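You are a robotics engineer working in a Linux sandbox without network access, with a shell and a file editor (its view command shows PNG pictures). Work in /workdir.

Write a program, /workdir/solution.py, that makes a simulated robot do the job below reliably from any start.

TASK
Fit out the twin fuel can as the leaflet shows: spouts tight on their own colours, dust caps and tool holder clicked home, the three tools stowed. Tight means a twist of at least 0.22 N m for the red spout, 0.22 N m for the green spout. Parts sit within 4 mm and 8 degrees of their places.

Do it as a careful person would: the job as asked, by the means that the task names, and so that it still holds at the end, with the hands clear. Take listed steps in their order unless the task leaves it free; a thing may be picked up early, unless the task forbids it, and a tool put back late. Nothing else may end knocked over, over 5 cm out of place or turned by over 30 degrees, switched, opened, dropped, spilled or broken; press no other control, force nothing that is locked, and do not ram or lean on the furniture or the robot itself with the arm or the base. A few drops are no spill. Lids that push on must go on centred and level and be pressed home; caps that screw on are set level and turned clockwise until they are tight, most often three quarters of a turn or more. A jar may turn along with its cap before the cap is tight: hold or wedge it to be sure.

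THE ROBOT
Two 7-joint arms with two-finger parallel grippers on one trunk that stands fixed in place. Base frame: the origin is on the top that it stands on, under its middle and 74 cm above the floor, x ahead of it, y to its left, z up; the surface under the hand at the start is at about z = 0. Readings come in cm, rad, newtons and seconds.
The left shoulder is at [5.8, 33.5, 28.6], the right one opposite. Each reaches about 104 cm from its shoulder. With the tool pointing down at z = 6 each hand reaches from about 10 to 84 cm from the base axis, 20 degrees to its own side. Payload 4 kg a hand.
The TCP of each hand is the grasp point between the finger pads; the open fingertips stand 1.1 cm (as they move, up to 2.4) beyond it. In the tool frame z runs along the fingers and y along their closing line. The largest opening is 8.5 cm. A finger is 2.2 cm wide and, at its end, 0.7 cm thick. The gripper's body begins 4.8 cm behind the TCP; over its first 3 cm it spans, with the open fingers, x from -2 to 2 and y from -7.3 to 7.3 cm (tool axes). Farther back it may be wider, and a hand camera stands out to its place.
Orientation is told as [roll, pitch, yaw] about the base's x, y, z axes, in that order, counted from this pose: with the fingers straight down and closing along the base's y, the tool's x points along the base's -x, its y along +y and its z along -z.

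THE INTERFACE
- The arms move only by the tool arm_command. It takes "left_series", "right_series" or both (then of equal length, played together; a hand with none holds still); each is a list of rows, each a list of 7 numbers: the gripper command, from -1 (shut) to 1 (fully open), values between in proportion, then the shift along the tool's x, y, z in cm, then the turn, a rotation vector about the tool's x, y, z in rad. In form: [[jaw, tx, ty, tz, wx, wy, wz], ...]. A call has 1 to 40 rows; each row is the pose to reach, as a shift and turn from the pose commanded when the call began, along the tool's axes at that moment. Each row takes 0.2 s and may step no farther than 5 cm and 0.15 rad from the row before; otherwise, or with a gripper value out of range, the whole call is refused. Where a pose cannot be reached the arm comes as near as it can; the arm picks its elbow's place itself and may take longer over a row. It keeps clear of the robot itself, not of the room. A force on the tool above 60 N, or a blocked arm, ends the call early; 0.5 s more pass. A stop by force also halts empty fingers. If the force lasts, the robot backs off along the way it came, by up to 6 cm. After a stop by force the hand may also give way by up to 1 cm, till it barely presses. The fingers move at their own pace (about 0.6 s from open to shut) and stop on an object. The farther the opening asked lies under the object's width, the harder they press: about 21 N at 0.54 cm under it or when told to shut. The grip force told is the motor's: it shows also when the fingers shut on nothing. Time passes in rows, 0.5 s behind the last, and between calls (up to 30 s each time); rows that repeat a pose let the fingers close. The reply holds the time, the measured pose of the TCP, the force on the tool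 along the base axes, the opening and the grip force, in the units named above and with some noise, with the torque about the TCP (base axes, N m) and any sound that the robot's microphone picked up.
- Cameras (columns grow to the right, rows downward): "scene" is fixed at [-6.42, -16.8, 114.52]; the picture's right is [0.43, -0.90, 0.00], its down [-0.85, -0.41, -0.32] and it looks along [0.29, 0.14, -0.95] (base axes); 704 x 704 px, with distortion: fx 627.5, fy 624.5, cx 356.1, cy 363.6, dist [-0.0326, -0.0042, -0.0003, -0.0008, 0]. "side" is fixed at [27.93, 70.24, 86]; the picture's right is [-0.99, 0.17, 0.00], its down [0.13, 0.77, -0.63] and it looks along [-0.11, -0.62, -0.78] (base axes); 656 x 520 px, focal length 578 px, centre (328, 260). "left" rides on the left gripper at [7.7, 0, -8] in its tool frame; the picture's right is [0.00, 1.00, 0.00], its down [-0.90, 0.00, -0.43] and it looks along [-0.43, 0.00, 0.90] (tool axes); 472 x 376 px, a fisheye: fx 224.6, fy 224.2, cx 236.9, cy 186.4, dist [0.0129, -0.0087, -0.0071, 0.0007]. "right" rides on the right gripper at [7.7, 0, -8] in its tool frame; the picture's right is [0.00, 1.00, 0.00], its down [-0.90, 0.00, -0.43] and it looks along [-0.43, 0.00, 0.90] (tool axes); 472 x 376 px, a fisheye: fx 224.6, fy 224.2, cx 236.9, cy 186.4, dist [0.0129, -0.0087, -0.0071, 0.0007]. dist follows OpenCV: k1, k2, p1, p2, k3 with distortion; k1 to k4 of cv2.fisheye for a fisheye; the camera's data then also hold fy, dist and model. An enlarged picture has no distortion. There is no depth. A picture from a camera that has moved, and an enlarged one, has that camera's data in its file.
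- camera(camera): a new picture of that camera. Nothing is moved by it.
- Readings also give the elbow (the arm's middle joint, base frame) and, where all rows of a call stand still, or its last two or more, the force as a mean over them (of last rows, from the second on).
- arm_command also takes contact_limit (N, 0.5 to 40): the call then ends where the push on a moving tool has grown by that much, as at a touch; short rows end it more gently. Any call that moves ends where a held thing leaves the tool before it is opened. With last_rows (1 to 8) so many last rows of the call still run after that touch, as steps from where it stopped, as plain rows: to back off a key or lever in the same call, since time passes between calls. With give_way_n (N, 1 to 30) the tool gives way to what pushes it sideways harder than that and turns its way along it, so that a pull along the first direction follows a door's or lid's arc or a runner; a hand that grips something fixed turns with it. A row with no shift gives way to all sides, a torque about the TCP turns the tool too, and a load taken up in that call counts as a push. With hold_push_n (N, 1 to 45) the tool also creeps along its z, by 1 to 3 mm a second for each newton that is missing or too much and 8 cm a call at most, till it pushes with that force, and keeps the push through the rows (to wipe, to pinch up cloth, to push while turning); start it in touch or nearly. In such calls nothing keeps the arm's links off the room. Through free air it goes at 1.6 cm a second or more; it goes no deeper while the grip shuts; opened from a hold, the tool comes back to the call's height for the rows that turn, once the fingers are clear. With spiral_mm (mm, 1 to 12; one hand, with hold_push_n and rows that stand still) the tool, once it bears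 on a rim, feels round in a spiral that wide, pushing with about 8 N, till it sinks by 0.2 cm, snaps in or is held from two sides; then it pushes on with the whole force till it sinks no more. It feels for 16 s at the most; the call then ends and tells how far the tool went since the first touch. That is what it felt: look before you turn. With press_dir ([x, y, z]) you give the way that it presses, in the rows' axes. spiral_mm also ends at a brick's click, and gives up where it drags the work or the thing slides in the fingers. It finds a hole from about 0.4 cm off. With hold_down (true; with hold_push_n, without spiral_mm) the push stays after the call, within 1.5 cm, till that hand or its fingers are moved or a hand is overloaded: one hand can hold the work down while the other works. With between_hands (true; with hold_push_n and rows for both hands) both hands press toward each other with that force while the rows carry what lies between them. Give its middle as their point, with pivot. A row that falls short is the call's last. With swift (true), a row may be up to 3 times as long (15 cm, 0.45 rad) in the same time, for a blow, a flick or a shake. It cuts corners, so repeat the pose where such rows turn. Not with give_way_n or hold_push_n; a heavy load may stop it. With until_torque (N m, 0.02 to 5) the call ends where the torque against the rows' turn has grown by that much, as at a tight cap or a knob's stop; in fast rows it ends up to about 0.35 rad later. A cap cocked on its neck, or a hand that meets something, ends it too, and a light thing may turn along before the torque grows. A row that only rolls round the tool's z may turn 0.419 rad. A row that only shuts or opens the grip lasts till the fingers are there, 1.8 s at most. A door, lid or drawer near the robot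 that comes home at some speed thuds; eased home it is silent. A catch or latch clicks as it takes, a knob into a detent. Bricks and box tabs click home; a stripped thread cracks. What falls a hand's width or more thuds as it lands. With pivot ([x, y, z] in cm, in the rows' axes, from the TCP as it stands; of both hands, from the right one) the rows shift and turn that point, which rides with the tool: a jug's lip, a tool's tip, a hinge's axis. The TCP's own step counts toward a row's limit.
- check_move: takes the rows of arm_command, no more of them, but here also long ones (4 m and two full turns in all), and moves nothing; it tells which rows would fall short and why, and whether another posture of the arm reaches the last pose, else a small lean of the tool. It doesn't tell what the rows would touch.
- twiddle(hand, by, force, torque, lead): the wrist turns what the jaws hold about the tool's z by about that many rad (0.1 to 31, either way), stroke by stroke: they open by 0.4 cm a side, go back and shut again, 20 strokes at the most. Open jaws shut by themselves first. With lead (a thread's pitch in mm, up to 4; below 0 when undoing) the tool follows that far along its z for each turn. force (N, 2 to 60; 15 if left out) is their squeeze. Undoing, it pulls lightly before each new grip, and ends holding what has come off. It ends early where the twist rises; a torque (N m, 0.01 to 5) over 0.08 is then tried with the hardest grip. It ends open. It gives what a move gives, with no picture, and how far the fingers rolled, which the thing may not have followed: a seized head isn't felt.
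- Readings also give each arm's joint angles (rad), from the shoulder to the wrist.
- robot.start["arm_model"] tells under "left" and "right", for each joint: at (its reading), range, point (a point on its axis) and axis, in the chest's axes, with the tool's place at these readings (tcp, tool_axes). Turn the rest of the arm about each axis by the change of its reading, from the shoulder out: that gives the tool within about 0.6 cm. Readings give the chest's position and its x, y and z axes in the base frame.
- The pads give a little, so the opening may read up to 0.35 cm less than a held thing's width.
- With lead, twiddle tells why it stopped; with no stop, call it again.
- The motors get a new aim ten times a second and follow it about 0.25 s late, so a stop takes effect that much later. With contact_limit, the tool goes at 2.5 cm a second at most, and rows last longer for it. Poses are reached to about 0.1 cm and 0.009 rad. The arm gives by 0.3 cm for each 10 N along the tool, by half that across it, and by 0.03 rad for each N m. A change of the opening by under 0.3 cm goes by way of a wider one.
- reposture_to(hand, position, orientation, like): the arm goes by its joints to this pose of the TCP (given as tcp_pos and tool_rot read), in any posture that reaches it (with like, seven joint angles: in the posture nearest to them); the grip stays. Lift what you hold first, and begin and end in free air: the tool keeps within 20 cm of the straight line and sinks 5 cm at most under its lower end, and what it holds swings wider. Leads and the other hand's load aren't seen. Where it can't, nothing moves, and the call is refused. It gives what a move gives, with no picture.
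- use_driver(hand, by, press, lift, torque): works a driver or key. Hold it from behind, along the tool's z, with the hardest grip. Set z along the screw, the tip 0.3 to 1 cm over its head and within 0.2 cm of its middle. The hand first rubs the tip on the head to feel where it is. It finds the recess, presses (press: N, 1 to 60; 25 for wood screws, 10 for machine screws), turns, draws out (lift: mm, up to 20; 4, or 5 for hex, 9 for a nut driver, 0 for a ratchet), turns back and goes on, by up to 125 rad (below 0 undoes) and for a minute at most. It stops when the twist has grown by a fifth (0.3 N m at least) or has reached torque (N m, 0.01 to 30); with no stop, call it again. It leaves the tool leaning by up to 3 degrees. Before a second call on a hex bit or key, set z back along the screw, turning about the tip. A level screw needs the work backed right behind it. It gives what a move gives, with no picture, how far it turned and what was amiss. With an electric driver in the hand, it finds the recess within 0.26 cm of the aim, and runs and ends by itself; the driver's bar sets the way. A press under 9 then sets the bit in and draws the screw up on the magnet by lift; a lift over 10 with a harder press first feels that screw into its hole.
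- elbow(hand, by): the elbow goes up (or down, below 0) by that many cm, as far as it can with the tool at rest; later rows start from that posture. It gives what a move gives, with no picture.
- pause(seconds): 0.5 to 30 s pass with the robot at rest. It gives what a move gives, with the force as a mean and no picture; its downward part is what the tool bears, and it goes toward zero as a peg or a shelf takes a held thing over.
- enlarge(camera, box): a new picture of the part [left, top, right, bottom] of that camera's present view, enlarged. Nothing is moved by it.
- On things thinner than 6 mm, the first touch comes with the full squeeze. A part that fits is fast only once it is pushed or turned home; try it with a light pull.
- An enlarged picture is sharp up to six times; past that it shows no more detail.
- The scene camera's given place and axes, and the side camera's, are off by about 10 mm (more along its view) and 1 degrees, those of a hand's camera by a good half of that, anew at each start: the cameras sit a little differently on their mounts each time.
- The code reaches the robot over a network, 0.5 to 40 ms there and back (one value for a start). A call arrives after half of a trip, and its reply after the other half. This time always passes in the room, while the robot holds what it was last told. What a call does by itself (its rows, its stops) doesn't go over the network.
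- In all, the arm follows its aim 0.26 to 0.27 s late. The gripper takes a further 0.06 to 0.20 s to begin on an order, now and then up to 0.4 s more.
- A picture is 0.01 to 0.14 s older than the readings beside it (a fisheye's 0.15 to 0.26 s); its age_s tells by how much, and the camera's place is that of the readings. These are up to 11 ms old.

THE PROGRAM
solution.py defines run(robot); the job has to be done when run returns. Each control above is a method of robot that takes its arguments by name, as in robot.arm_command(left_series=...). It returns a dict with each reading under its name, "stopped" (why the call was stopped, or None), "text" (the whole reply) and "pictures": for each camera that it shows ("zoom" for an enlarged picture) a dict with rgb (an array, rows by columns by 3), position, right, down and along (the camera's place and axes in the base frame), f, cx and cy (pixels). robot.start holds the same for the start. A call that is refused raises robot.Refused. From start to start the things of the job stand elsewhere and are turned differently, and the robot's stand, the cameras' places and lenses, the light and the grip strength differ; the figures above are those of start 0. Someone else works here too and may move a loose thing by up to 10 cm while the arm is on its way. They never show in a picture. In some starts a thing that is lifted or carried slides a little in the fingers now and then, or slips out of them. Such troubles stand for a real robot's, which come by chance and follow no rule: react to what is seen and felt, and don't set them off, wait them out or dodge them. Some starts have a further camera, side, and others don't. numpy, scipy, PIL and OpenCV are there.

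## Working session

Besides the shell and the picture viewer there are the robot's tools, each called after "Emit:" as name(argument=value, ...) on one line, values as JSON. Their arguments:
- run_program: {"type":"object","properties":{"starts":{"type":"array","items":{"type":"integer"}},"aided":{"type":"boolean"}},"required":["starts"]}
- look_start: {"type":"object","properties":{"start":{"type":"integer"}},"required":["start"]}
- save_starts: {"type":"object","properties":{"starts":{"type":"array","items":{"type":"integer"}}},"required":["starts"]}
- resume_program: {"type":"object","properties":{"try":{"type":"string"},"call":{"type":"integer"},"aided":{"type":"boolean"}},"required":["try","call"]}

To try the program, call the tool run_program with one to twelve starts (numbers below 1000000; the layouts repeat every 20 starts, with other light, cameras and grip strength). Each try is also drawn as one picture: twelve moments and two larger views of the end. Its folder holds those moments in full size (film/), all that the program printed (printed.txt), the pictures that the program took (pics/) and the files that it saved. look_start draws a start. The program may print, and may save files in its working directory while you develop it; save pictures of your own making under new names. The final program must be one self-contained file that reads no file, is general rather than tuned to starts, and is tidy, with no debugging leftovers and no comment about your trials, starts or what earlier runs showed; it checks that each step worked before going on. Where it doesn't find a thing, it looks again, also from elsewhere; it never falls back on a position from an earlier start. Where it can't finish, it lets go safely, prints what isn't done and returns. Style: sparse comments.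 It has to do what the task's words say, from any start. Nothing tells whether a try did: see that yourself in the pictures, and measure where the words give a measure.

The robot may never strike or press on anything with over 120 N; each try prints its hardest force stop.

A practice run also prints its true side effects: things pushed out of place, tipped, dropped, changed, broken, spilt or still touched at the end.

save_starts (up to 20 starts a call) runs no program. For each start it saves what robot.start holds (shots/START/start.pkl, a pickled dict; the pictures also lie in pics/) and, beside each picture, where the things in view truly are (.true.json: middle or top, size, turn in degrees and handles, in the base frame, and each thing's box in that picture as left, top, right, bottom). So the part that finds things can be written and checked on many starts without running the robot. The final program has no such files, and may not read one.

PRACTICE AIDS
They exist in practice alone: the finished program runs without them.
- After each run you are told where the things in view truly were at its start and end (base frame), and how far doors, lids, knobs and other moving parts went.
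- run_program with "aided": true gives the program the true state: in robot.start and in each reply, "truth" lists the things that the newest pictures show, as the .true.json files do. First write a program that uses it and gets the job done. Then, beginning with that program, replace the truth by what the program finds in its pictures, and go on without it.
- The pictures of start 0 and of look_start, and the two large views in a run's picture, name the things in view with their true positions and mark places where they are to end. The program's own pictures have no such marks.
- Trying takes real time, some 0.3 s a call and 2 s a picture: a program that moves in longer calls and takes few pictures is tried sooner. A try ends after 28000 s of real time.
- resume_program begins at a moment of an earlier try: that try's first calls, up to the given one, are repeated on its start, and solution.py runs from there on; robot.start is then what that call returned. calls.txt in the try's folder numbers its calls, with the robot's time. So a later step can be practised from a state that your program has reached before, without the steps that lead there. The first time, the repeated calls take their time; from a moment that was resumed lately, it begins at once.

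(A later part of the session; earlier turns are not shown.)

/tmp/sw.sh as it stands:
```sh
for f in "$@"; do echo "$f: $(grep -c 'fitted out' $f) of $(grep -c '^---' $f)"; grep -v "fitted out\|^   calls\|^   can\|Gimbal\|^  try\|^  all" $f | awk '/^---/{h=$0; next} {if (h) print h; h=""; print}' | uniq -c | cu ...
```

Emit:
run_program(starts=[140,141,145,147,149,151,153,155,156,157,158,159])

```text
start 140: the program ran to its end; ended at 1986 s after 1120 calls; force stops 0; side effects: none; picture: runs/037_start140/film.png
truly, at the start (base frame, cm): twin fuel can middle [34.5, 6.7, 10.8], turned -89.0 degrees; sealing ring middle [20.8, 37.9, 1.5], turned -91.0 degrees; neck strainer middle [47.4, 36.4, 1.8], turned -81.0 degrees; sealing ring middle [20.6, 29.5, 1.5], turned -91.0 degrees; neck strainer middle [41.6, 31.0, 2.2], turned 103.0 degrees; pocket wedge middle [25.0, -30.3, 2.0], turned -87.0 degrees; timber crayon middle [24.3, -23.9, 2.0], turned -87.0 degrees; black plug spanner middle [27.1, -16.5, 1.5], turned -87.0 degrees; red spout middle [13.7, 12.8, 5.0], turned -86.0 degrees; red dust cap middle [45.9, -3.6, 1.1], turned -90.0 degrees; green spout middle [19.0, 5.6, 5.0], turned 79.0 degrees; green dust cap middle [46.6, 7.0, 1.1], turned -110.0 degrees; tool holder middle [36.4, -27.4, 5.3], turned -96.0 degrees; fuel can leaflet middle [58.1, -33.0, 13.3], turned -90.0 degrees; beige tool tray middle [31.5, -23.3, 0.8], turned -87.0 degrees
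truly, at the end (base frame, cm): twin fuel can middle [34.7, 6.5, 10.8], turned -93.0 degrees; sealing ring middle [35.3, -2.7, 17.1], turned -108.0 degrees; neck strainer middle [35.9, 15.6, 18.2], turned -97.0 degrees; sealing ring middle [36.0, 15.7, 17.1], turned -120.0 degrees; neck strainer middle [35.2, -2.6, 18.2], turned 16.0 degrees; pocket wedge middle [26.0, 7.0, 17.0], turned 88.0 degrees; timber crayon middle [25.7, 2.4, 16.8], turned 12.0 degrees; black plug spanner middle [26.2, 12.0, 17.2], turned -93.0 degrees; red spout middle [36.0, 15.7, 22.4], turned -178.0 degrees; red dust cap middle [36.0, 15.7, 26.9], turned -67.0 degrees; green spout middle [35.2, -2.7, 22.4], turned 83.0 degrees; green dust cap middle [35.2, -2.7, 26.9], turned -91.0 degrees; tool holder middle [26.4, 6.9, 13.4], turned -93.0 degrees
Trying again: no hand can bring the dust cap of the red side to its place
Trying again: the wedge is not where it was
The can is fitted out.

start 141: the program ran to its end; ended at 1735 s after 1073 calls; force stops 0; side effects: none; picture: runs/037_start141/film.png
truly, at the start (base frame, cm): twin fuel can middle [32.9, 1.2, 10.8], turned 30.0 degrees; sealing ring middle [27.7, 31.7, 1.5], turned -90.0 degrees; neck strainer middle [45.3, 19.9, 2.2], turned 120.0 degrees; sealing ring middle [27.7, 23.3, 1.5], turned -90.0 degrees; neck strainer middle [16.8, 34.3, 1.8], turned -44.0 degrees; pocket wedge middle [29.7, -36.1, 2.0], turned -90.0 degrees; timber crayon middle [29.4, -29.7, 2.0], turned -90.0 degrees; black plug spanner middle [32.6, -22.4, 1.5], turned -90.0 degrees; red spout middle [58.5, 7.8, 5.0], turned -163.0 degrees; red dust cap middle [47.5, 35.2, 1.5], turned 123.0 degrees; green spout middle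 [55.4, 37.3, 5.0], turned 6.0 degrees; green dust cap middle [62.0, 22.6, 1.1], turned -113.0 degrees; tool holder middle [46.7, -30.9, 5.3], turned -90.0 degrees; beige tool tray middle [36.6, -29.5, 0.8], turned -90.0 degrees; blue fittings tray middle [36.6, 27.5, 0.6], turned -90.0 degrees
truly, at the end (base frame, cm): twin fuel can middle [32.7, 1.4, 10.8], turned 26.0 degrees; sealing ring middle [24.0, -1.8, 17.1], turned -108.0 degrees; neck strainer middle [24.0, -1.7, 18.2], turned 172.0 degrees; sealing ring middle [40.5, 6.2, 17.1], turned -150.0 degrees; neck strainer middle [40.6, 6.3, 18.2], turned -129.0 degrees; pocket wedge middle [36.5, -6.4, 17.0], turned -154.0 degrees; timber crayon middle [40.6, -4.4, 16.8], turned -50.0 degrees; black plug spanner middle [31.9, -8.7, 17.2], turned 26.0 degrees; red spout middle [24.0, -1.8, 22.4], turned -99.0 degrees; red dust cap middle [24.0, -1.8, 26.9], turned 99.0 degrees; green spout middle [40.6, 6.2, 22.4], turned -12.0 degrees; green dust cap middle [40.6, 6.2, 26.9], turned -151.0 degrees; tool holder middle [36.3, -6.0, 13.4], turned 26.0 degrees
Trying again: the dust cap of the red side is not where it was
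The can is fitted out.

start 145: the program ran to its end; ended at 1764 s after 1001 calls; force stops 0; side effects: none; picture: runs/037_start145/film.png
truly, at the start (base frame, cm): twin fuel can middle [23.6, 11.0, 10.8], turned 33.0 degrees; sealing ring middle [27.7, 41.7, 1.5], turned -90.0 degrees; neck strainer middle [56.9, 40.5, 1.8], turned 18.0 degrees; sealing ring middle [27.7, 33.3, 1.5], turned -90.0 degrees; neck strainer middle [34.5, 38.2, 2.2], turned 73.0 degrees; pocket wedge middle [29.7, -26.1, 2.0], turned -90.0 degrees; timber crayon middle [29.4, -19.7, 2.0], turned -90.0 degrees; black plug spanner middle [32.5, -12.4, 1.5], turned -90.0 degrees; red spout middle [43.0, 41.6, 5.4], turned 162.0 degrees; red dust cap middle [22.2, 32.3, 1.6], turned -90.0 degrees; green spout middle [65.1, 35.5, 5.0], turned -105.0 degrees; green dust cap middle [56.4, 13.4, 1.1], turned -153.0 degrees; tool holder middle [45.1, -24.8, 5.3], turned -117.0 degrees; blue fittings tray middle [36.6, 37.5, 0.6], turned -90.0 degrees; fuel can leaflet middle [63.1, -28.0, 13.3], turned -90.0 degrees; beige tool tray middle [36.6, -19.5, 0.8], turned -90.0 degrees
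truly, at the end (base frame, cm): twin fuel can middle [23.2, 11.8, 10.8], turned 19.0 degrees; sealing ring middle [14.2, 9.7, 17.1], turned 66.0 degrees; neck strainer middle [31.6, 15.5, 18.2], turned -37.0 degrees; sealing ring middle [31.5, 15.6, 17.1], turned -118.0 degrees; neck strainer middle [14.2, 9.7, 18.2], turned 33.0 degrees; pocket wedge middle [25.9, 3.5, 17.0], turned -161.0 degrees; timber crayon middle [30.3, 4.9, 16.8], turned 123.0 degrees; black plug spanner middle [21.1, 2.0, 17.2], turned 19.0 degrees; red spout middle [14.2, 9.7, 22.4], turned 65.0 degrees; red dust cap middle [14.2, 9.7, 26.9], turned -72.0 degrees; green spout middle [31.6, 15.6, 22.4], turned -107.0 degrees; green dust cap middle [31.6, 15.6, 26.9], turned 179.0 degrees; tool holder middle [25.8, 4.0, 13.4], turned 19.0 degrees
Trying again: the sealing ring of the green side has moved
The can is fitted out.

start 147: the program ran to its end; ended at 1681 s after 867 calls; force stops 0; side effects: none; picture: runs/037_start147/film.png
truly, at the start (base frame, cm): twin fuel can middle [50.9, 4.4, 10.8], turned -90.0 degrees; sealing ring middle [19.7, 36.8, 1.5], turned -85.0 degrees; neck strainer middle [35.9, 40.1, 2.2], turned -166.0 degrees; sealing ring middle [20.4, 28.4, 1.5], turned -85.0 degrees; neck strainer middle [50.2, 26.9, 1.8], turned -19.0 degrees; pocket wedge middle [24.7, -31.1, 2.0], turned -90.0 degrees; timber crayon middle [24.4, -24.7, 2.0], turned -90.0 degrees; black plug spanner middle [27.6, -17.4, 1.5], turned -90.0 degrees; red spout middle [49.1, 35.7, 5.0], turned 24.0 degrees; red dust cap middle [33.7, 0.9, 1.1], turned -88.0 degrees; green spout middle [24.6, 0.2, 5.0], turned 146.0 degrees; green dust cap middle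 [13.2, 14.6, 1.1], turned 110.0 degrees; tool holder middle [41.7, -25.9, 5.3], turned -90.0 degrees; fuel can leaflet middle [57.4, -32.1, 13.3], turned -90.0 degrees; beige tool tray middle [31.6, -24.5, 0.8], turned -90.0 degrees; blue fittings tray middle [28.9, 33.3, 0.6], turned -85.0 degrees
truly, at the end (base frame, cm): twin fuel can middle [52.0, 4.6, 10.8], turned -101.0 degrees; sealing ring middle [51.2, -4.5, 17.1], turned -157.0 degrees; neck strainer middle [51.2, -4.5, 18.2], turned 61.0 degrees; sealing ring middle [54.7, 13.5, 17.1], turned -115.0 degrees; neck strainer middle [54.7, 13.4, 18.2], turned -47.0 degrees; pocket wedge middle [30.2, -29.4, 1.8], turned -94.0 degrees; timber crayon middle [24.4, -24.7, 2.0], turned -90.0 degrees; black plug spanner middle [27.6, -17.4, 1.5], turned -90.0 degrees; red spout middle [54.7, 13.4, 22.4], turned 6.0 degrees; red dust cap middle [54.7, 13.4, 26.9], turned -5.0 degrees; green spout middle [51.1, -4.6, 22.4], turned -152.0 degrees; green dust cap middle [51.1, -4.6, 26.9], turned 71.0 degrees; tool holder middle [43.9, 6.2, 13.4], turned -101.0 degrees
Trying again: the wedge is not where it was
Trying again: no hand can bring the wedge to its place
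Trying again: the wedge or its seat is out of reach
Trying again: the wedge or its seat is out of reach
Trying again: the wedge or its seat is out of reach
Trying again: the wedge or its seat is out of reach
Trying again: the wedge or its seat is out of reach
Giving up: the wedge or its seat is out of reach
Not fitted: wedge, crayon, spanner

start 149: the program ran to its end; ended at 2344 s after 1255 calls; force stops 0; side effects: none; picture: runs/037_start149/film.png
truly, at the start (base frame, cm): twin fuel can middle [25.1, 0.0, 10.8], turned 20.0 degrees; sealing ring middle [27.7, 31.7, 1.5], turned -90.0 degrees; neck strainer middle [24.0, 16.1, 1.8], turned 38.0 degrees; sealing ring middle [27.7, 23.3, 1.5], turned -90.0 degrees; neck strainer middle [15.2, 40.2, 1.8], turned -156.0 degrees; pocket wedge middle [29.6, -34.6, 2.0], turned -91.0 degrees; timber crayon middle [29.3, -28.1, 2.0], turned -91.0 degrees; black plug spanner middle [32.7, -21.0, 1.5], turned -91.0 degrees; red spout middle [54.7, 36.2, 5.0], turned 118.0 degrees; red dust cap middle [55.4, 21.0, 1.1], turned -107.0 degrees; green spout middle [55.2, 11.0, 5.0], turned 106.0 degrees; green dust cap middle [52.4, 26.2, 1.1], turned 50.0 degrees; tool holder middle [42.9, -32.5, 5.3], turned -1.0 degrees; beige tool tray middle [36.6, -28.1, 0.8], turned -91.0 degrees; fuel can leaflet middle [63.1, -38.0, 13.3], turned -90.0 degrees; blue fittings tray middle [36.6, 27.5, 0.6], turned -90.0 degrees
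truly, at the end (base frame, cm): twin fuel can middle [25.0, -0.1, 10.8], turned 18.0 degrees; sealing ring middle [33.4, 3.6, 17.1], turned -133.0 degrees; neck strainer middle [33.4, 3.7, 18.2], turned 25.0 degrees; sealing ring middle [16.0, -2.1, 17.1], turned -116.0 degrees; neck strainer middle [16.0, -2.2, 18.2], turned -150.0 degrees; pocket wedge middle [27.8, -8.4, 17.0], turned -162.0 degrees; timber crayon middle [32.1, -7.0, 16.8], turned 122.0 degrees; black plug spanner middle [22.9, -9.9, 17.2], turned 19.0 degrees; red spout middle [16.0, -2.2, 22.4], turned 11.0 degrees; red dust cap middle [16.0, -2.2, 26.9], turned 166.0 degrees; green spout middle [33.5, 3.6, 22.4], turned 93.0 degrees; green dust cap middle [33.5, 3.6, 26.9], turned 68.0 degrees; tool holder middle [27.6, -8.0, 13.4], turned 18.0 degrees
The can is fitted out.

start 151: the program ran to its end; ended at 1766 s after 1087 calls; force stops 0; side effects: none; picture: runs/037_start151/film.png
truly, at the start (base frame, cm): twin fuel can middle [26.0, -4.9, 10.8], turned -88.0 degrees; sealing ring middle [17.7, 26.7, 1.5], turned -90.0 degrees; neck strainer middle [9.6, 7.0, 1.8], turned 129.0 degrees; sealing ring middle [17.7, 18.3, 1.5], turned -90.0 degrees; neck strainer middle [29.4, 27.4, 2.2], turned 49.0 degrees; pocket wedge middle [19.8, -42.3, 2.0], turned -90.0 degrees; timber crayon middle [19.3, -35.9, 2.0], turned -90.0 degrees; black plug spanner middle [22.5, -28.6, 1.5], turned -90.0 degrees; red spout middle [36.8, 19.8, 5.4], turned 105.0 degrees; red dust cap middle [13.2, -2.5, 1.1], turned 79.0 degrees; green spout middle [40.3, 0.1, 5.0], turned 164.0 degrees; green dust cap middle [45.3, 7.5, 1.1], turned -135.0 degrees; tool holder middle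 [46.0, -12.1, 4.9], turned -69.0 degrees; fuel can leaflet middle [53.1, -43.0, 13.3], turned -90.0 degrees; beige tool tray middle [26.6, -35.7, 0.8], turned -90.0 degrees
truly, at the end (base frame, cm): twin fuel can middle [27.0, -4.9, 10.8], turned -101.0 degrees; sealing ring middle [29.6, 4.0, 17.1], turned -117.0 degrees; neck strainer middle [26.1, -14.0, 18.2], turned -18.0 degrees; sealing ring middle [26.0, -14.1, 17.1], turned -115.0 degrees; neck strainer middle [29.7, 3.9, 18.2], turned 38.0 degrees; pocket wedge middle [18.5, -3.1, 17.0], turned 79.0 degrees; timber crayon middle [17.5, -7.7, 16.8], turned 3.0 degrees; black plug spanner middle [19.5, 1.8, 17.2], turned -101.0 degrees; red spout middle [29.6, 4.0, 22.4], turned 111.0 degrees; red dust cap middle [29.6, 4.0, 26.9], turned 144.0 degrees; green spout middle [26.1, -14.1, 22.4], turned 142.0 degrees; green dust cap middle [26.1, -14.1, 26.9], turned -122.0 degrees; tool holder middle [18.9, -3.3, 13.4], turned -101.0 degrees; blue t-shirt middle [34.6, 59.6, 0.2]
The can is fitted out.

start 153: the program ran to its end; ended at 1802 s after 1098 calls; force stops 0; side effects: none; picture: runs/037_start153/film.png
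truly, at the start (base frame, cm): twin fuel can middle [30.5, 3.7, 10.8], turned 88.0 degrees; sealing ring middle [27.7, 36.7, 1.5], turned -90.0 degrees; neck strainer middle [45.6, 25.7, 2.2], turned 144.0 degrees; sealing ring middle [27.7, 28.3, 1.5], turned -90.0 degrees; neck strainer middle [53.3, 15.4, 1.8], turned 85.0 degrees; pocket wedge middle [29.7, -31.1, 2.0], turned -90.0 degrees; timber crayon middle [29.4, -24.7, 2.0], turned -90.0 degrees; black plug spanner middle [32.5, -17.4, 1.5], turned -90.0 degrees; red spout middle [54.9, 33.4, 5.0], turned 123.0 degrees; red dust cap middle [44.6, 11.4, 1.1], turned 24.0 degrees; green spout middle [15.8, 36.4, 5.0], turned 132.0 degrees; green dust cap middle [31.5, 20.6, 1.1], turned 69.0 degrees; tool holder middle [42.1, -30.4, 5.3], turned -102.0 degrees; beige tool tray middle [36.6, -24.5, 0.8], turned -90.0 degrees; fuel can leaflet middle [63.1, -33.0, 13.3], turned -90.0 degrees; blue fittings tray middle [36.6, 32.5, 0.6], turned -90.0 degrees
truly, at the end (base frame, cm): twin fuel can middle [30.1, 3.8, 10.8], turned 83.0 degrees; sealing ring middle [30.2, 13.0, 17.1], turned -128.0 degrees; neck strainer middle [28.1, -5.2, 18.2], turned 166.0 degrees; sealing ring middle [28.1, -5.2, 17.1], turned -52.0 degrees; neck strainer middle [30.2, 13.1, 18.2], turned 138.0 degrees; pocket wedge middle [38.8, 2.9, 17.0], turned 83.0 degrees; timber crayon middle [39.2, 7.2, 16.8], turned -171.0 degrees; black plug spanner middle [38.2, -2.3, 17.2], turned 84.0 degrees; red spout middle [28.2, -5.2, 22.4], turned 9.0 degrees; red dust cap middle [28.2, -5.2, 26.9], turned 14.0 degrees; green spout middle [30.3, 13.1, 22.4], turned 99.0 degrees; green dust cap middle [30.3, 13.1, 26.9], turned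 143.0 degrees; tool holder middle [38.3, 2.9, 13.4], turned 83.0 degrees
Trying again: the spout of the green side does not come tight
The can is fitted out.

start 155: the program ran to its end; ended at 1740 s after 1037 calls; force stops 0; side effects: none; picture: runs/037_start155/film.png
truly, at the start (base frame, cm): twin fuel can middle [30.1, 5.2, 10.8], turned -89.0 degrees; sealing ring middle [17.7, 36.7, 1.5], turned -90.0 degrees; neck strainer middle [10.2, 23.9, 1.8], turned 9.0 degrees; sealing ring middle [17.7, 28.3, 1.5], turned -90.0 degrees; neck strainer middle [30.5, 38.8, 2.2], turned -100.0 degrees; pocket wedge middle [19.7, -31.1, 2.0], turned -90.0 degrees; timber crayon middle [19.4, -24.7, 2.0], turned -90.0 degrees; black plug spanner middle [22.6, -17.4, 1.5], turned -90.0 degrees; red spout middle [42.8, 18.0, 5.0], turned 110.0 degrees; red dust cap middle [28.8, 44.3, 1.1], turned 103.0 degrees; green spout middle [13.9, 17.0, 5.0], turned 99.0 degrees; green dust cap middle [45.0, 40.3, 1.1], turned 15.0 degrees; tool holder middle [33.5, -30.9, 5.3], turned 144.0 degrees; fuel can leaflet middle [53.0, -33.8, 13.3], turned -89.0 degrees; beige tool tray middle [26.6, -24.5, 0.8], turned -90.0 degrees; blue fittings tray middle [26.6, 32.5, 0.6], turned -90.0 degrees
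truly, at the end (base frame, cm): twin fuel can middle [28.9, 5.3, 10.8], turned -98.0 degrees; sealing ring middle [31.1, 14.4, 17.1], turned -127.0 degrees; neck strainer middle [28.5, -3.8, 18.2], turned -27.0 degrees; sealing ring middle [28.5, -3.9, 17.1], turned -115.0 degrees; neck strainer middle [31.1, 14.3, 18.2], turned -123.0 degrees; pocket wedge middle [20.3, 6.5, 17.0], turned -98.0 degrees; timber crayon middle [19.7, 2.2, 16.8], turned 6.0 degrees; black plug spanner middle [21.0, 11.6, 17.2], turned -98.0 degrees; red spout middle [31.1, 14.3, 22.4], turned 111.0 degrees; red dust cap middle [31.1, 14.3, 26.9], turned 62.0 degrees; green spout middle [28.5, -3.9, 22.4], turned 54.0 degrees; green dust cap middle [28.5, -3.9, 26.9], turned -110.0 degrees; tool holder middle [20.8, 6.5, 13.4], turned -98.0 degrees; blue t-shirt middle [34.6, 69.6, 0.2]
The can is fitted out.

start 156: the program ran to its end; ended at 1767 s after 1068 calls; force stops 0; side effects: none; picture: runs/037_start156/film.png
truly, at the start (base frame, cm): twin fuel can middle [31.6, 3.5, 10.8], turned -85.0 degrees; sealing ring middle [19.9, 38.1, 1.5], turned -92.0 degrees; neck strainer middle [57.2, 12.8, 1.8], turned -169.0 degrees; sealing ring middle [19.5, 29.7, 1.5], turned -92.0 degrees; neck strainer middle [18.0, 10.5, 1.8], turned -129.0 degrees; pocket wedge middle [24.7, -31.1, 2.0], turned -90.0 degrees; timber crayon middle [24.4, -24.7, 2.0], turned -90.0 degrees; black plug spanner middle [27.6, -17.4, 1.5], turned -90.0 degrees; red spout middle [17.0, 18.3, 5.0], turned -13.0 degrees; red dust cap middle [43.9, 11.5, 1.1], turned 117.0 degrees; green spout middle [49.7, 35.7, 5.0], turned 130.0 degrees; green dust cap middle [50.4, 11.9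, 1.1], turned 133.0 degrees; tool holder middle [41.0, -27.8, 5.3], turned -69.0 degrees; beige tool tray middle [31.6, -24.5, 0.8], turned -90.0 degrees; blue fittings tray middle [28.6, 33.5, 0.6], turned -92.0 degrees; fuel can leaflet middle [58.1, -33.0, 13.3], turned -90.0 degrees
truly, at the end (base frame, cm): twin fuel can middle [31.7, 3.3, 10.8], turned -86.0 degrees; sealing ring middle [32.0, 12.6, 17.1], turned -133.0 degrees; neck strainer middle [33.2, -5.9, 18.2], turned -147.0 degrees; sealing ring middle [33.2, -5.8, 17.1], turned -135.0 degrees; neck strainer middle [32.1, 12.5, 18.2], turned 162.0 degrees; pocket wedge middle [23.1, 2.8, 17.0], turned 94.0 degrees; timber crayon middle [23.5, -1.8, 16.8], turned 17.0 degrees; black plug spanner middle [22.7, 7.8, 17.2], turned -94.0 degrees; red spout middle [32.0, 12.5, 22.4], turned -57.0 degrees; red dust cap middle [32.0, 12.5, 26.9], turned 151.0 degrees; green spout middle [33.2, -5.8, 22.4], turned 41.0 degrees; green dust cap middle [33.2, -5.8, 26.9], turned 107.0 degrees; tool holder middle [23.5, 2.7, 13.4], turned -86.0 degrees
The can is fitted out.

start 157: the program ran to its end; ended at 1708 s after 1027 calls; force stops 0; side effects: none; picture: runs/037_start157/film.png
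truly, at the start (base frame, cm): twin fuel can middle [36.8, 12.2, 10.8], turned -87.0 degrees; sealing ring middle [27.7, 41.7, 1.5], turned -90.0 degrees; neck strainer middle [18.0, 35.8, 1.8], turned -165.0 degrees; sealing ring middle [27.7, 33.3, 1.5], turned -90.0 degrees; neck strainer middle [54.5, 38.8, 1.8], turned -2.0 degrees; pocket wedge middle [29.4, -27.4, 2.0], turned -90.0 degrees; timber crayon middle [29.1, -20.9, 2.0], turned -90.0 degrees; black plug spanner middle [32.3, -13.7, 1.5], turned -90.0 degrees; red spout middle [40.9, 44.3, 5.4], turned -1.0 degrees; red dust cap middle [23.9, 19.6, 1.1], turned -92.0 degrees; green spout middle [53.9, 6.9, 5.0], turned -75.0 degrees; green dust cap middle [37.4, 35.8, 1.5], turned 61.0 degrees; tool holder middle [45.0, -26.4, 5.3], turned 104.0 degrees; blue fittings tray middle [36.6, 37.5, 0.6], turned -90.0 degrees; beige tool tray middle [36.3, -20.8, 0.8], turned -90.0 degrees; fuel can leaflet middle [63.1, -28.0, 13.3], turned -90.0 degrees
truly, at the end (base frame, cm): twin fuel can middle [38.0, 12.4, 10.8], turned -97.0 degrees; sealing ring middle [37.8, 3.2, 17.1], turned -107.0 degrees; neck strainer middle [37.8, 3.2, 18.2], turned 141.0 degrees; sealing ring middle [40.0, 21.6, 17.1], turned -127.0 degrees; neck strainer middle [39.9, 21.4, 18.2], turned -8.0 degrees; pocket wedge middle [29.4, 13.4, 17.0], turned -96.0 degrees; timber crayon middle [28.8, 9.1, 16.8], turned 8.0 degrees; black plug spanner middle [30.0, 18.5, 17.2], turned -96.0 degrees; red spout middle [39.9, 21.5, 22.4], turned -36.0 degrees; red dust cap middle [39.9, 21.5, 26.9], turned 30.0 degrees; green spout middle [37.8, 3.2, 22.4], turned -93.0 degrees; green dust cap middle [37.8, 3.2, 26.9], turned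 63.0 degrees; tool holder middle [29.8, 13.4, 13.4], turned -97.0 degrees
The can is fitted out.

start 158: the program ran to its end; ended at 1807 s after 1087 calls; force stops 0; side effects: none; picture: runs/037_start158/film.png
truly, at the start (base frame, cm): twin fuel can middle [19.9, 0.9, 10.8], turned -84.0 degrees; sealing ring middle [27.7, 31.7, 1.5], turned -90.0 degrees; neck strainer middle [20.5, 28.3, 1.8], turned -49.0 degrees; sealing ring middle [27.7, 23.3, 1.5], turned -90.0 degrees; neck strainer middle [50.4, 1.1, 1.8], turned -94.0 degrees; pocket wedge middle [30.2, -35.4, 2.0], turned -88.0 degrees; timber crayon middle [29.6, -29.0, 2.0], turned -88.0 degrees; black plug spanner middle [32.5, -21.7, 1.5], turned -88.0 degrees; red spout middle [62.5, 27.0, 5.0], turned 31.0 degrees; red dust cap middle [43.4, 9.8, 1.1], turned 131.0 degrees; green spout middle [52.7, 12.7, 5.0], turned -24.0 degrees; green dust cap middle [34.8, 20.0, 1.5], turned -148.0 degrees; tool holder middle [39.1, -4.5, 4.9], turned -4.0 degrees; blue fittings tray middle [36.6, 27.5, 0.6], turned -90.0 degrees; beige tool tray middle [36.8, -28.6, 0.8], turned -88.0 degrees; fuel can leaflet middle [63.1, -38.0, 13.3], turned -90.0 degrees
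truly, at the end (base frame, cm): twin fuel can middle [21.0, 0.9, 10.8], turned -96.0 degrees; sealing ring middle [21.0, -8.3, 17.1], turned -27.0 degrees; neck strainer middle [21.0, -8.3, 18.2], turned -26.0 degrees; sealing ring middle [22.8, 9.9, 17.1], turned -80.0 degrees; neck strainer middle [22.9, 10.0, 18.2], turned -57.0 degrees; pocket wedge middle [12.4, 1.7, 17.0], turned 84.0 degrees; timber crayon middle [11.9, -2.6, 16.8], turned 10.0 degrees; black plug spanner middle [12.9, 6.9, 17.2], turned -96.0 degrees; red spout middle [22.9, 9.9, 22.4], turned -27.0 degrees; red dust cap middle [22.9, 9.9, 26.9], turned 171.0 degrees; green spout middle [21.0, -8.4, 22.4], turned -16.0 degrees; green dust cap middle [21.0, -8.4, 26.9], turned 168.0 degrees; tool holder middle [12.8, 1.7, 13.4], turned -96.0 degrees
The can is fitted out.

start 159: the program ran to its end; ended at 2544 s after 1425 calls; force stops 0; side effects: none; picture: runs/037_start159/film.png
truly, at the start (base frame, cm): twin fuel can middle [39.8, -4.5, 10.8], turned -79.0 degrees; sealing ring middle [26.7, 27.3, 1.5], turned -91.0 degrees; neck strainer middle [39.3, 26.9, 2.2], turned 176.0 degrees; sealing ring middle [26.5, 18.9, 1.5], turned -91.0 degrees; neck strainer middle [39.0, 19.9, 2.2], turned -154.0 degrees; pocket wedge middle [30.1, -41.7, 2.0], turned -88.0 degrees; timber crayon middle [29.5, -35.3, 2.0], turned -88.0 degrees; black plug spanner middle [32.5, -28.0, 1.5], turned -88.0 degrees; red spout middle [55.6, -7.0, 5.0], turned -12.0 degrees; red dust cap middle [55.4, 13.4, 1.1], turned -51.0 degrees; green spout middle [47.2, 19.6, 5.4], turned -53.0 degrees; green dust cap middle [62.0, 20.6, 1.1], turned -134.0 degrees; tool holder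 middle [44.5, -39.4, 5.3], turned -68.0 degrees; fuel can leaflet middle [63.1, -43.0, 13.3], turned -90.0 degrees; blue fittings tray middle [35.5, 23.0, 0.6], turned -91.0 degrees; beige tool tray middle [36.7, -34.9, 0.8], turned -88.0 degrees
truly, at the end (base frame, cm): twin fuel can middle [39.8, -4.5, 10.8], turned -83.0 degrees; sealing ring middle [39.6, 4.8, 17.1], turned -133.0 degrees; neck strainer middle [41.8, -13.5, 18.2], turned 106.0 degrees; sealing ring middle [41.7, -13.6, 17.1], turned -145.0 degrees; neck strainer middle [39.6, 4.7, 18.2], turned 168.0 degrees; pocket wedge middle [31.2, -5.3, 17.0], turned 97.0 degrees; timber crayon middle [31.7, -9.8, 16.8], turned -159.0 degrees; black plug spanner middle [30.6, -0.4, 17.2], turned -84.0 degrees; red spout middle [39.6, 4.8, 22.4], turned 10.0 degrees; red dust cap middle [39.6, 4.8, 26.9], turned -87.0 degrees; green spout middle [41.7, -13.5, 22.4], turned -118.0 degrees; green dust cap middle [41.7, -13.5, 26.9], turned -142.0 degrees; tool holder middle [31.6, -5.4, 13.4], turned -83.0 degrees
Trying again: the dust cap of the red side is not where it was
Trying again: the spanner sits badly in the fingers
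Trying again: no hand can bring the spanner to its place
Trying again: the spanner or its seat is out of reach
Trying again: the spanner or its seat is out of reach
Trying again: the spanner is not where it was
The can is fitted out.
```

View /workdir/runs/037_start147/film.png

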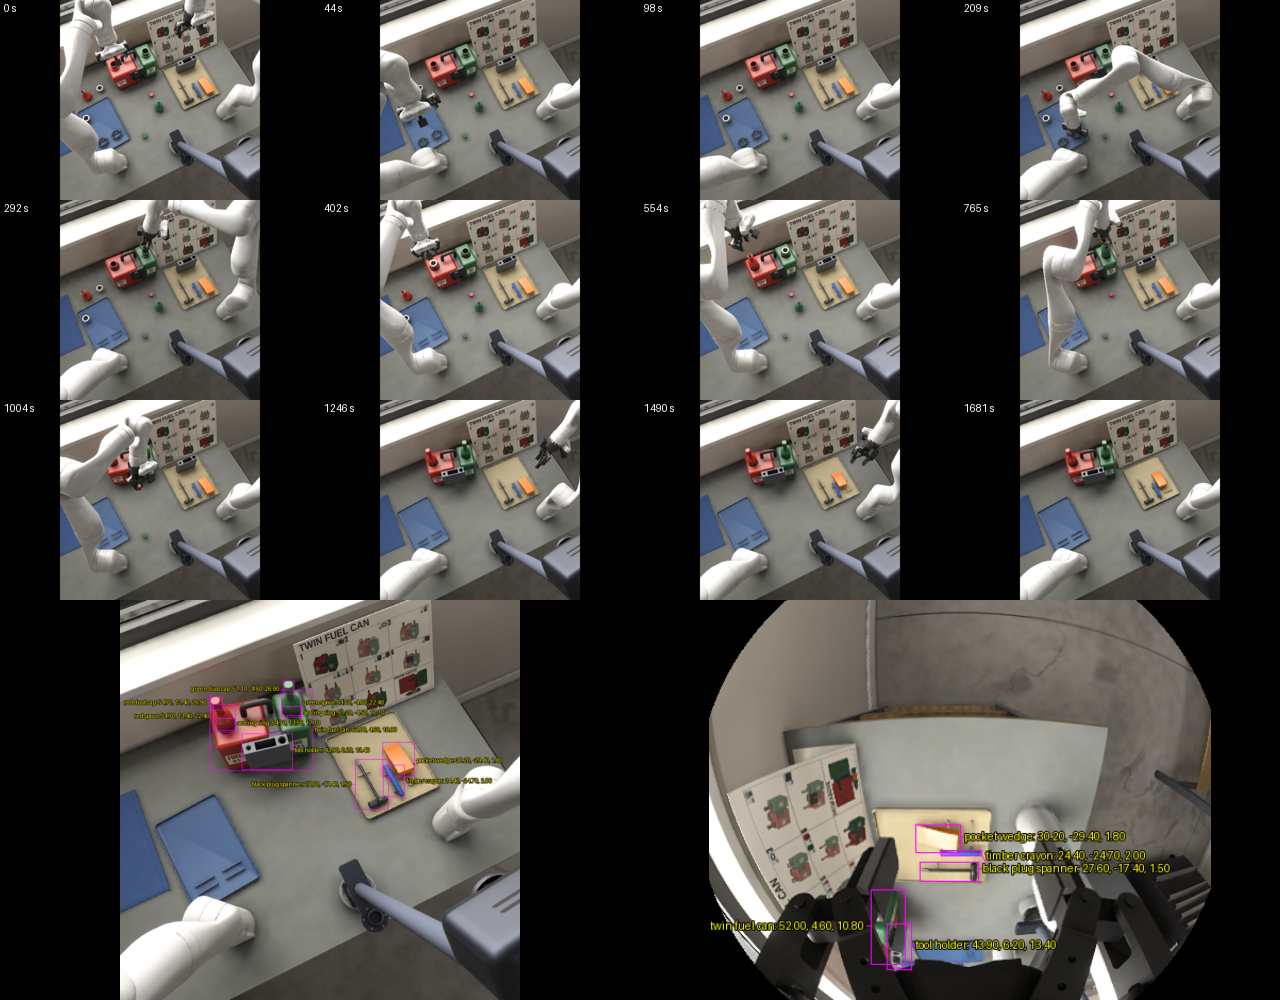

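```bash
cd /workdir; bash /tmp/sw.sh /tmp/sweep2.txt /tmp/sweep3.txt; ls runs/037_start147 runs/037_start147/pics | tail -30; tail -30 runs/037_start147/calls.txt | cut -c1-220
```

```text
/tmp/sweep2.txt: 33 of 35
      1 --- 1104
      2 Trying again: no hand can bring the tool holder to its place
      1 --- 1132
      7 Trying again: no free way for the right arm
      1 Giving up: no free way for the right arm
      1 Not fitted: spout of the green side, dust cap of the red side, dust cap of the green side, tool holder, wedge, crayon, spanner
      1 --- 1136
      2 Trying again: no hand can bring the strainer of the green side to its place
      1 --- 1156
      2 Trying again: no hand can bring the strainer of the red side to its place
/tmp/sweep3.txt: 30 of 32
      1 --- 1103
      2 Trying again: no hand can bring the sealing ring of the green side to its place
      2 Trying again: no hand can bring the dust cap of the green side to its place
      1 --- 1109
      1 Trying again: no free way for the right arm
      1 --- 1111
      2 Trying again: no hand can bring the dust cap of the green side to its place
      1 --- 1155
      1 Trying again: no hand can bring the dust cap of the red side to its place
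      6 Trying again: the dust cap of the red side is nowhere to be seen
      1 Giving up: the dust cap of the red side is nowhere to be seen
      1 Not fitted: dust cap of the red side, dust cap of the green side, tool holder, wedge, crayon, spanner
877_zoom.json
877_zoom.png
882_zoom.json
882_zoom.png
885_zoom.json
885_zoom.png
888_zoom.json
888_zoom.png
891_zoom.json
891_zoom.png
895_zoom.json
895_zoom.png
898_zoom.json
898_zoom.png
901_zoom.json
901_zoom.png
904_zoom.json
904_zoom.png
907_zoom.json
907_zoom.png
911_zoom.json
911_zoom.png
914_zoom.json
914_zoom.png
917_zoom.json
917_zoom.png
920_zoom.json
920_zoom.png
923_zoom.json
923_zoom.png
838 1491.2 s pause
839 1491.2 s enlarge
840 1495.2 s reposture_to
841 1496.2 s pause
842 1496.2 s enlarge
843 1527.0 s reposture_to
844 1528.0 s pause
845 1528.1 s enlarge
846 1532.0 s reposture_to
847 1533.0 s pause
848 1533.1 s enlarge
849 1563.8 s reposture_to
850 1564.8 s pause
851 1564.9 s enlarge
852 1568.8 s reposture_to
853 1569.9 s pause
854 1569.9 s enlarge
855 1600.6 s reposture_to
856 1601.7 s pause
857 1601.7 s enlarge
858 1605.7 s reposture_to
859 1606.7 s pause
860 1606.7 s enlarge
861 1637.5 s reposture_to
862 1638.5 s pause
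863 1638.5 s enlarge
864 1642.5 s reposture_to
865 1643.5 s pause
866 1643.5 s enlarge
867 1681.0 s reposture_to
```

```bash
cd /workdir; cat src/60_plans.py
```

```text
# ---------------------------------------------------------------- grips

class Grip:
    """The tool's pose in a thing's frame, with the width between the pads."""

    def __init__(self, frame, width, lean, depth, cost=0.0):
        self.pose = frame @ turn("y", lean) @ DOWN @ shift(z=depth - fingertip(width))
        self.width, self.lean, self.cost = width, lean, cost


COLLAR_GRIP = Grip(shift(z=8.3), 2.5, 0.0, 3.1)
PRESSES = [Grip(shift(z=0.5), 0.0, a, 0.0) for a in np.radians(span(45, 15))]
NUT_GRIPS = [Grip(shift(z=1.7), 4.9, a, 0.8, 4 + 0.5 * abs(a))
             for a in np.radians(span(135, 15)) if abs(a) > 0.7]


@functools.cache
def grips_of(shape):
    """Ways to hold a thing; lean 0 is from its top, along its axis."""
    slight = np.radians(span(45, 15))
    steep = np.radians(span(135, 15))
    both = (np.eye(4), turn("z", np.pi))
    if shape is CAN:
        return [Grip(shift(0, 2.1, 20.6) @ side, 2.0, a, 0.9, 3 * a * a)
                for side in both for a in slight]
    if shape is RING:
        return [Grip(shift(z=0.3), 5.2, a, depth, 3 * a * a + 5 * (0.5 - depth))
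                for depth in (0.5, 0.22) for a in slight]
    if shape is STRAINER:
        return ([Grip(shift(z=3.22), 3.8, a, 0.55, 3 * a * a) for a in np.radians(span(60, 15))]
                + [Grip(shift(z=3.22), 3.8, a, 0.9, 8) for a in steep if 1.1 < abs(a) < 1.9]
                + [Grip(shift(z=0.8), 2.6, np.pi + a, 0.8, 8) for a in slight])
    if shape is CAP:
        return [Grip(shift(z=1.3), 2.5, a, 0.9, 3 * a * a) for a in steep]
    if shape is SPOUT:
        leaning = [Grip(shift(z=8.3), 2.5, a, 1.6, 0.5 + 3 * a * a) for a in slight if a]
        return [COLLAR_GRIP, *leaning, *NUT_GRIPS]
    if shape is HOLDER:
        return [Grip(shift(x, 0, 8.8) @ side, 3.18, a, 0.9, 3 * a * a + 0.1 * abs(x))
                for x in (0, -3, 3) for side in both for a in np.radians(span(90, 15))]
    if shape is WEDGE:
        edgewise = [Grip(shift(z=z) @ side @ turn("z", np.pi / 2), 5.18, a, 0.7,
                         0.5 * np.cos(a) ** 2 + 0.1 * abs(z - 6))
                    for z in (6.0, 9.7) for side in both for a in steep]
        return edgewise + [Grip(shift(z=9.7) @ side, 2.2, a, 0.9, a * a)
                           for side in both for a in slight]
    if shape is CRAYON:
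        return [Grip(shift(z=z), 1.58, a, 0.75, 0.5 * np.sin(2 * a) ** 2 + 0.5 * (0.4 < a < 1.2))
                for z in (4.2, 5.2, 9.5, 9.9) for a in steep]
    across = [Grip(shift(z=z) @ side @ turn("z", np.pi / 2), 0.8, a, depth,
                   0.5 * np.cos(a) ** 2 + 0.15 * (11.5 - z) + 6 * (0.8 - depth))
              for z, depth in ((7.5, 0.8), (9.5, 0.8), (11.5, 0.8), (9.5, 0.5), (11.5, 0.5))
              for side in both for a in steep if 0.9 < abs(a) < 2.2]
    return across + [Grip(shift(-1.8, 0, SPANNER_HEAD) @ side, 2.2, a, 0.9, a * a)
                     for side in both for a in slight]


def spins_of(shape, pose):
    """Turns about its own axis that leave a thing as it is, as far as a grip can use them."""
    if not shape.round:
        return pose @ turn("z", ring_of(2 if shape is WEDGE else 1))
    if abs(pose[2, 2]) > 0.9:
        return pose @ turn("z", ring_of(24))
    level = np.arctan2(pose[2, 1], pose[2, 0])
    return pose @ turn("z", [level, level + np.pi])


class Reach:
    """How an arm comes down on a grip's pose: from the posture above it, with this opening."""

    def __init__(self, pose, height, joints, opening, cost):
        self.pose, self.height, self.joints = pose, height, joints
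        self.opening, self.cost = opening, cost


def reaches(hand, thing, frames, grips, openings, height, swings=STILL):
    """For each grip the best way to it among the thing's frames, or None.

    swings are the motions of the gripped thing for which the hand needs room.
    """
    found = []
    for grip in grips:
        swung = swings[:, None] @ frames @ grip.pose
        poses = swung[0]
        cost, opening = np.full(len(poses), np.inf), np.zeros(len(poses))
        housing = hand.room.clearance(placed(swung, HOUSING_BALLS), horizon=2.0).min(0)
        good = np.flatnonzero(housing > 0.05)
        for number, extra in enumerate(openings if len(good) else ()):
            gap = min(grip.width + extra, OPEN)
            way = shift(z=np.r_[0, 0.7, 1.5, 3:height:2.0, height])[:, None] @ poses[good]
            free = hand.room.clearance(placed(way, gripper_balls(gap)), [thing], 1.0)
            fingers = placed(swung[:, good], finger_balls(grip.width))
            shut = hand.room.clearance(fingers, [thing], 1.0)
            value = 0.3 * number + 3 * (1 - free[1:].min(0)) ** 2 + 0.1 * (2 - housing[good]) ** 2
            value[np.minimum(free.min(0), shut.min(0)) < 0.04] = np.inf
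            better = value < cost[good]
            cost[good[better]], opening[good[better]] = value[better], gap
        good = np.flatnonzero(np.isfinite(cost))
        found.append(None)
        if len(good):
            joints, strained = hand.best_postures(shift(z=height) @ poses[good], *swung[:, good])
            total = cost[good] + strained
            best = total.argmin()
            if np.isfinite(total[best]):
                frame = good[best]
                found[-1] = Reach(poses[frame], height, joints[best], opening[frame], total[best])
    return found


BACK = shift(z=-7)


def passable(shape, given, taken):
    """Poses of the second grip that leave room for the first hand's fingers."""
    poses = (turn("z", ring_of(4)) if shape.round else STILL) @ taken.pose
    ways = shift(z=-np.array([0, 1.5, 3, 5]))
    leaving = placed(given.pose @ ways, gripper_balls(given.width + 2)).reshape(-1, 4)
    holding = placed(given.pose, gripper_balls(given.width))
    coming = placed(poses[:, None] @ ways, gripper_balls(taken.width + 2))
    free = np.minimum(gap_between(coming, holding).min(1),
                      gap_between(placed(poses, gripper_balls(taken.width)), leaving))
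    return poses[free > 1.0]


def meeting(giver, taker, given, takes):
    """Where two hands can pass a thing: their postures and the second hand's grip pose."""
    places = shift(*np.array([(36, 0, 40), (44, 0, 44), (38, 12, 40), (38, -12, 40)]).T)
    spins = turn("z", ring_of(8))
    tips = np.vstack([turn("y", [0.03]), compose(spins, turn("y", [0.76, 1.54]))])
    frames = compose(places, tips, spins) @ shift(*-takes[0, :3, 3])

    def side(hand, poses, stages):
        joints, cost = hand.best_postures(*(poses @ stage for stage in stages))
        free = hand.room.clearance(placed(poses, gripper_balls(OPEN)), horizon=8.0)
        return joints, np.where(free > 4, cost + 0.03 * (8 - free) ** 2, np.inf)

    giving, giving_cost = side(giver, frames @ given, (np.eye(4), BACK))
    usable = np.argsort(giving_cost)[:min(200, np.isfinite(giving_cost).sum())]
    if not len(usable):
        return None
    frame, take = grid(usable, np.arange(len(takes))).T
    taking, cost = side(taker, frames[frame] @ takes[take], (BACK, np.eye(4)))
    cost += giving_cost[frame]
    for best in np.argsort(cost)[:min(40, np.isfinite(cost).sum())]:
        pair = ((giver, giving[frame[best]]), (taker, taking[best]))
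        links = [np.vstack(arm_balls(hand.side, joints)[:2]) for hand, joints in pair]
        tools = [placed(forward(hand.side, joints)[2], HOUSING_BALLS) for hand, joints in pair]
        if min(gap_between(links[0], np.vstack([links[1], tools[1]])),
               gap_between(links[1], tools[0])) > 8:
            return pair[0][1], pair[1][1], takes[take[best]]
    return None
```

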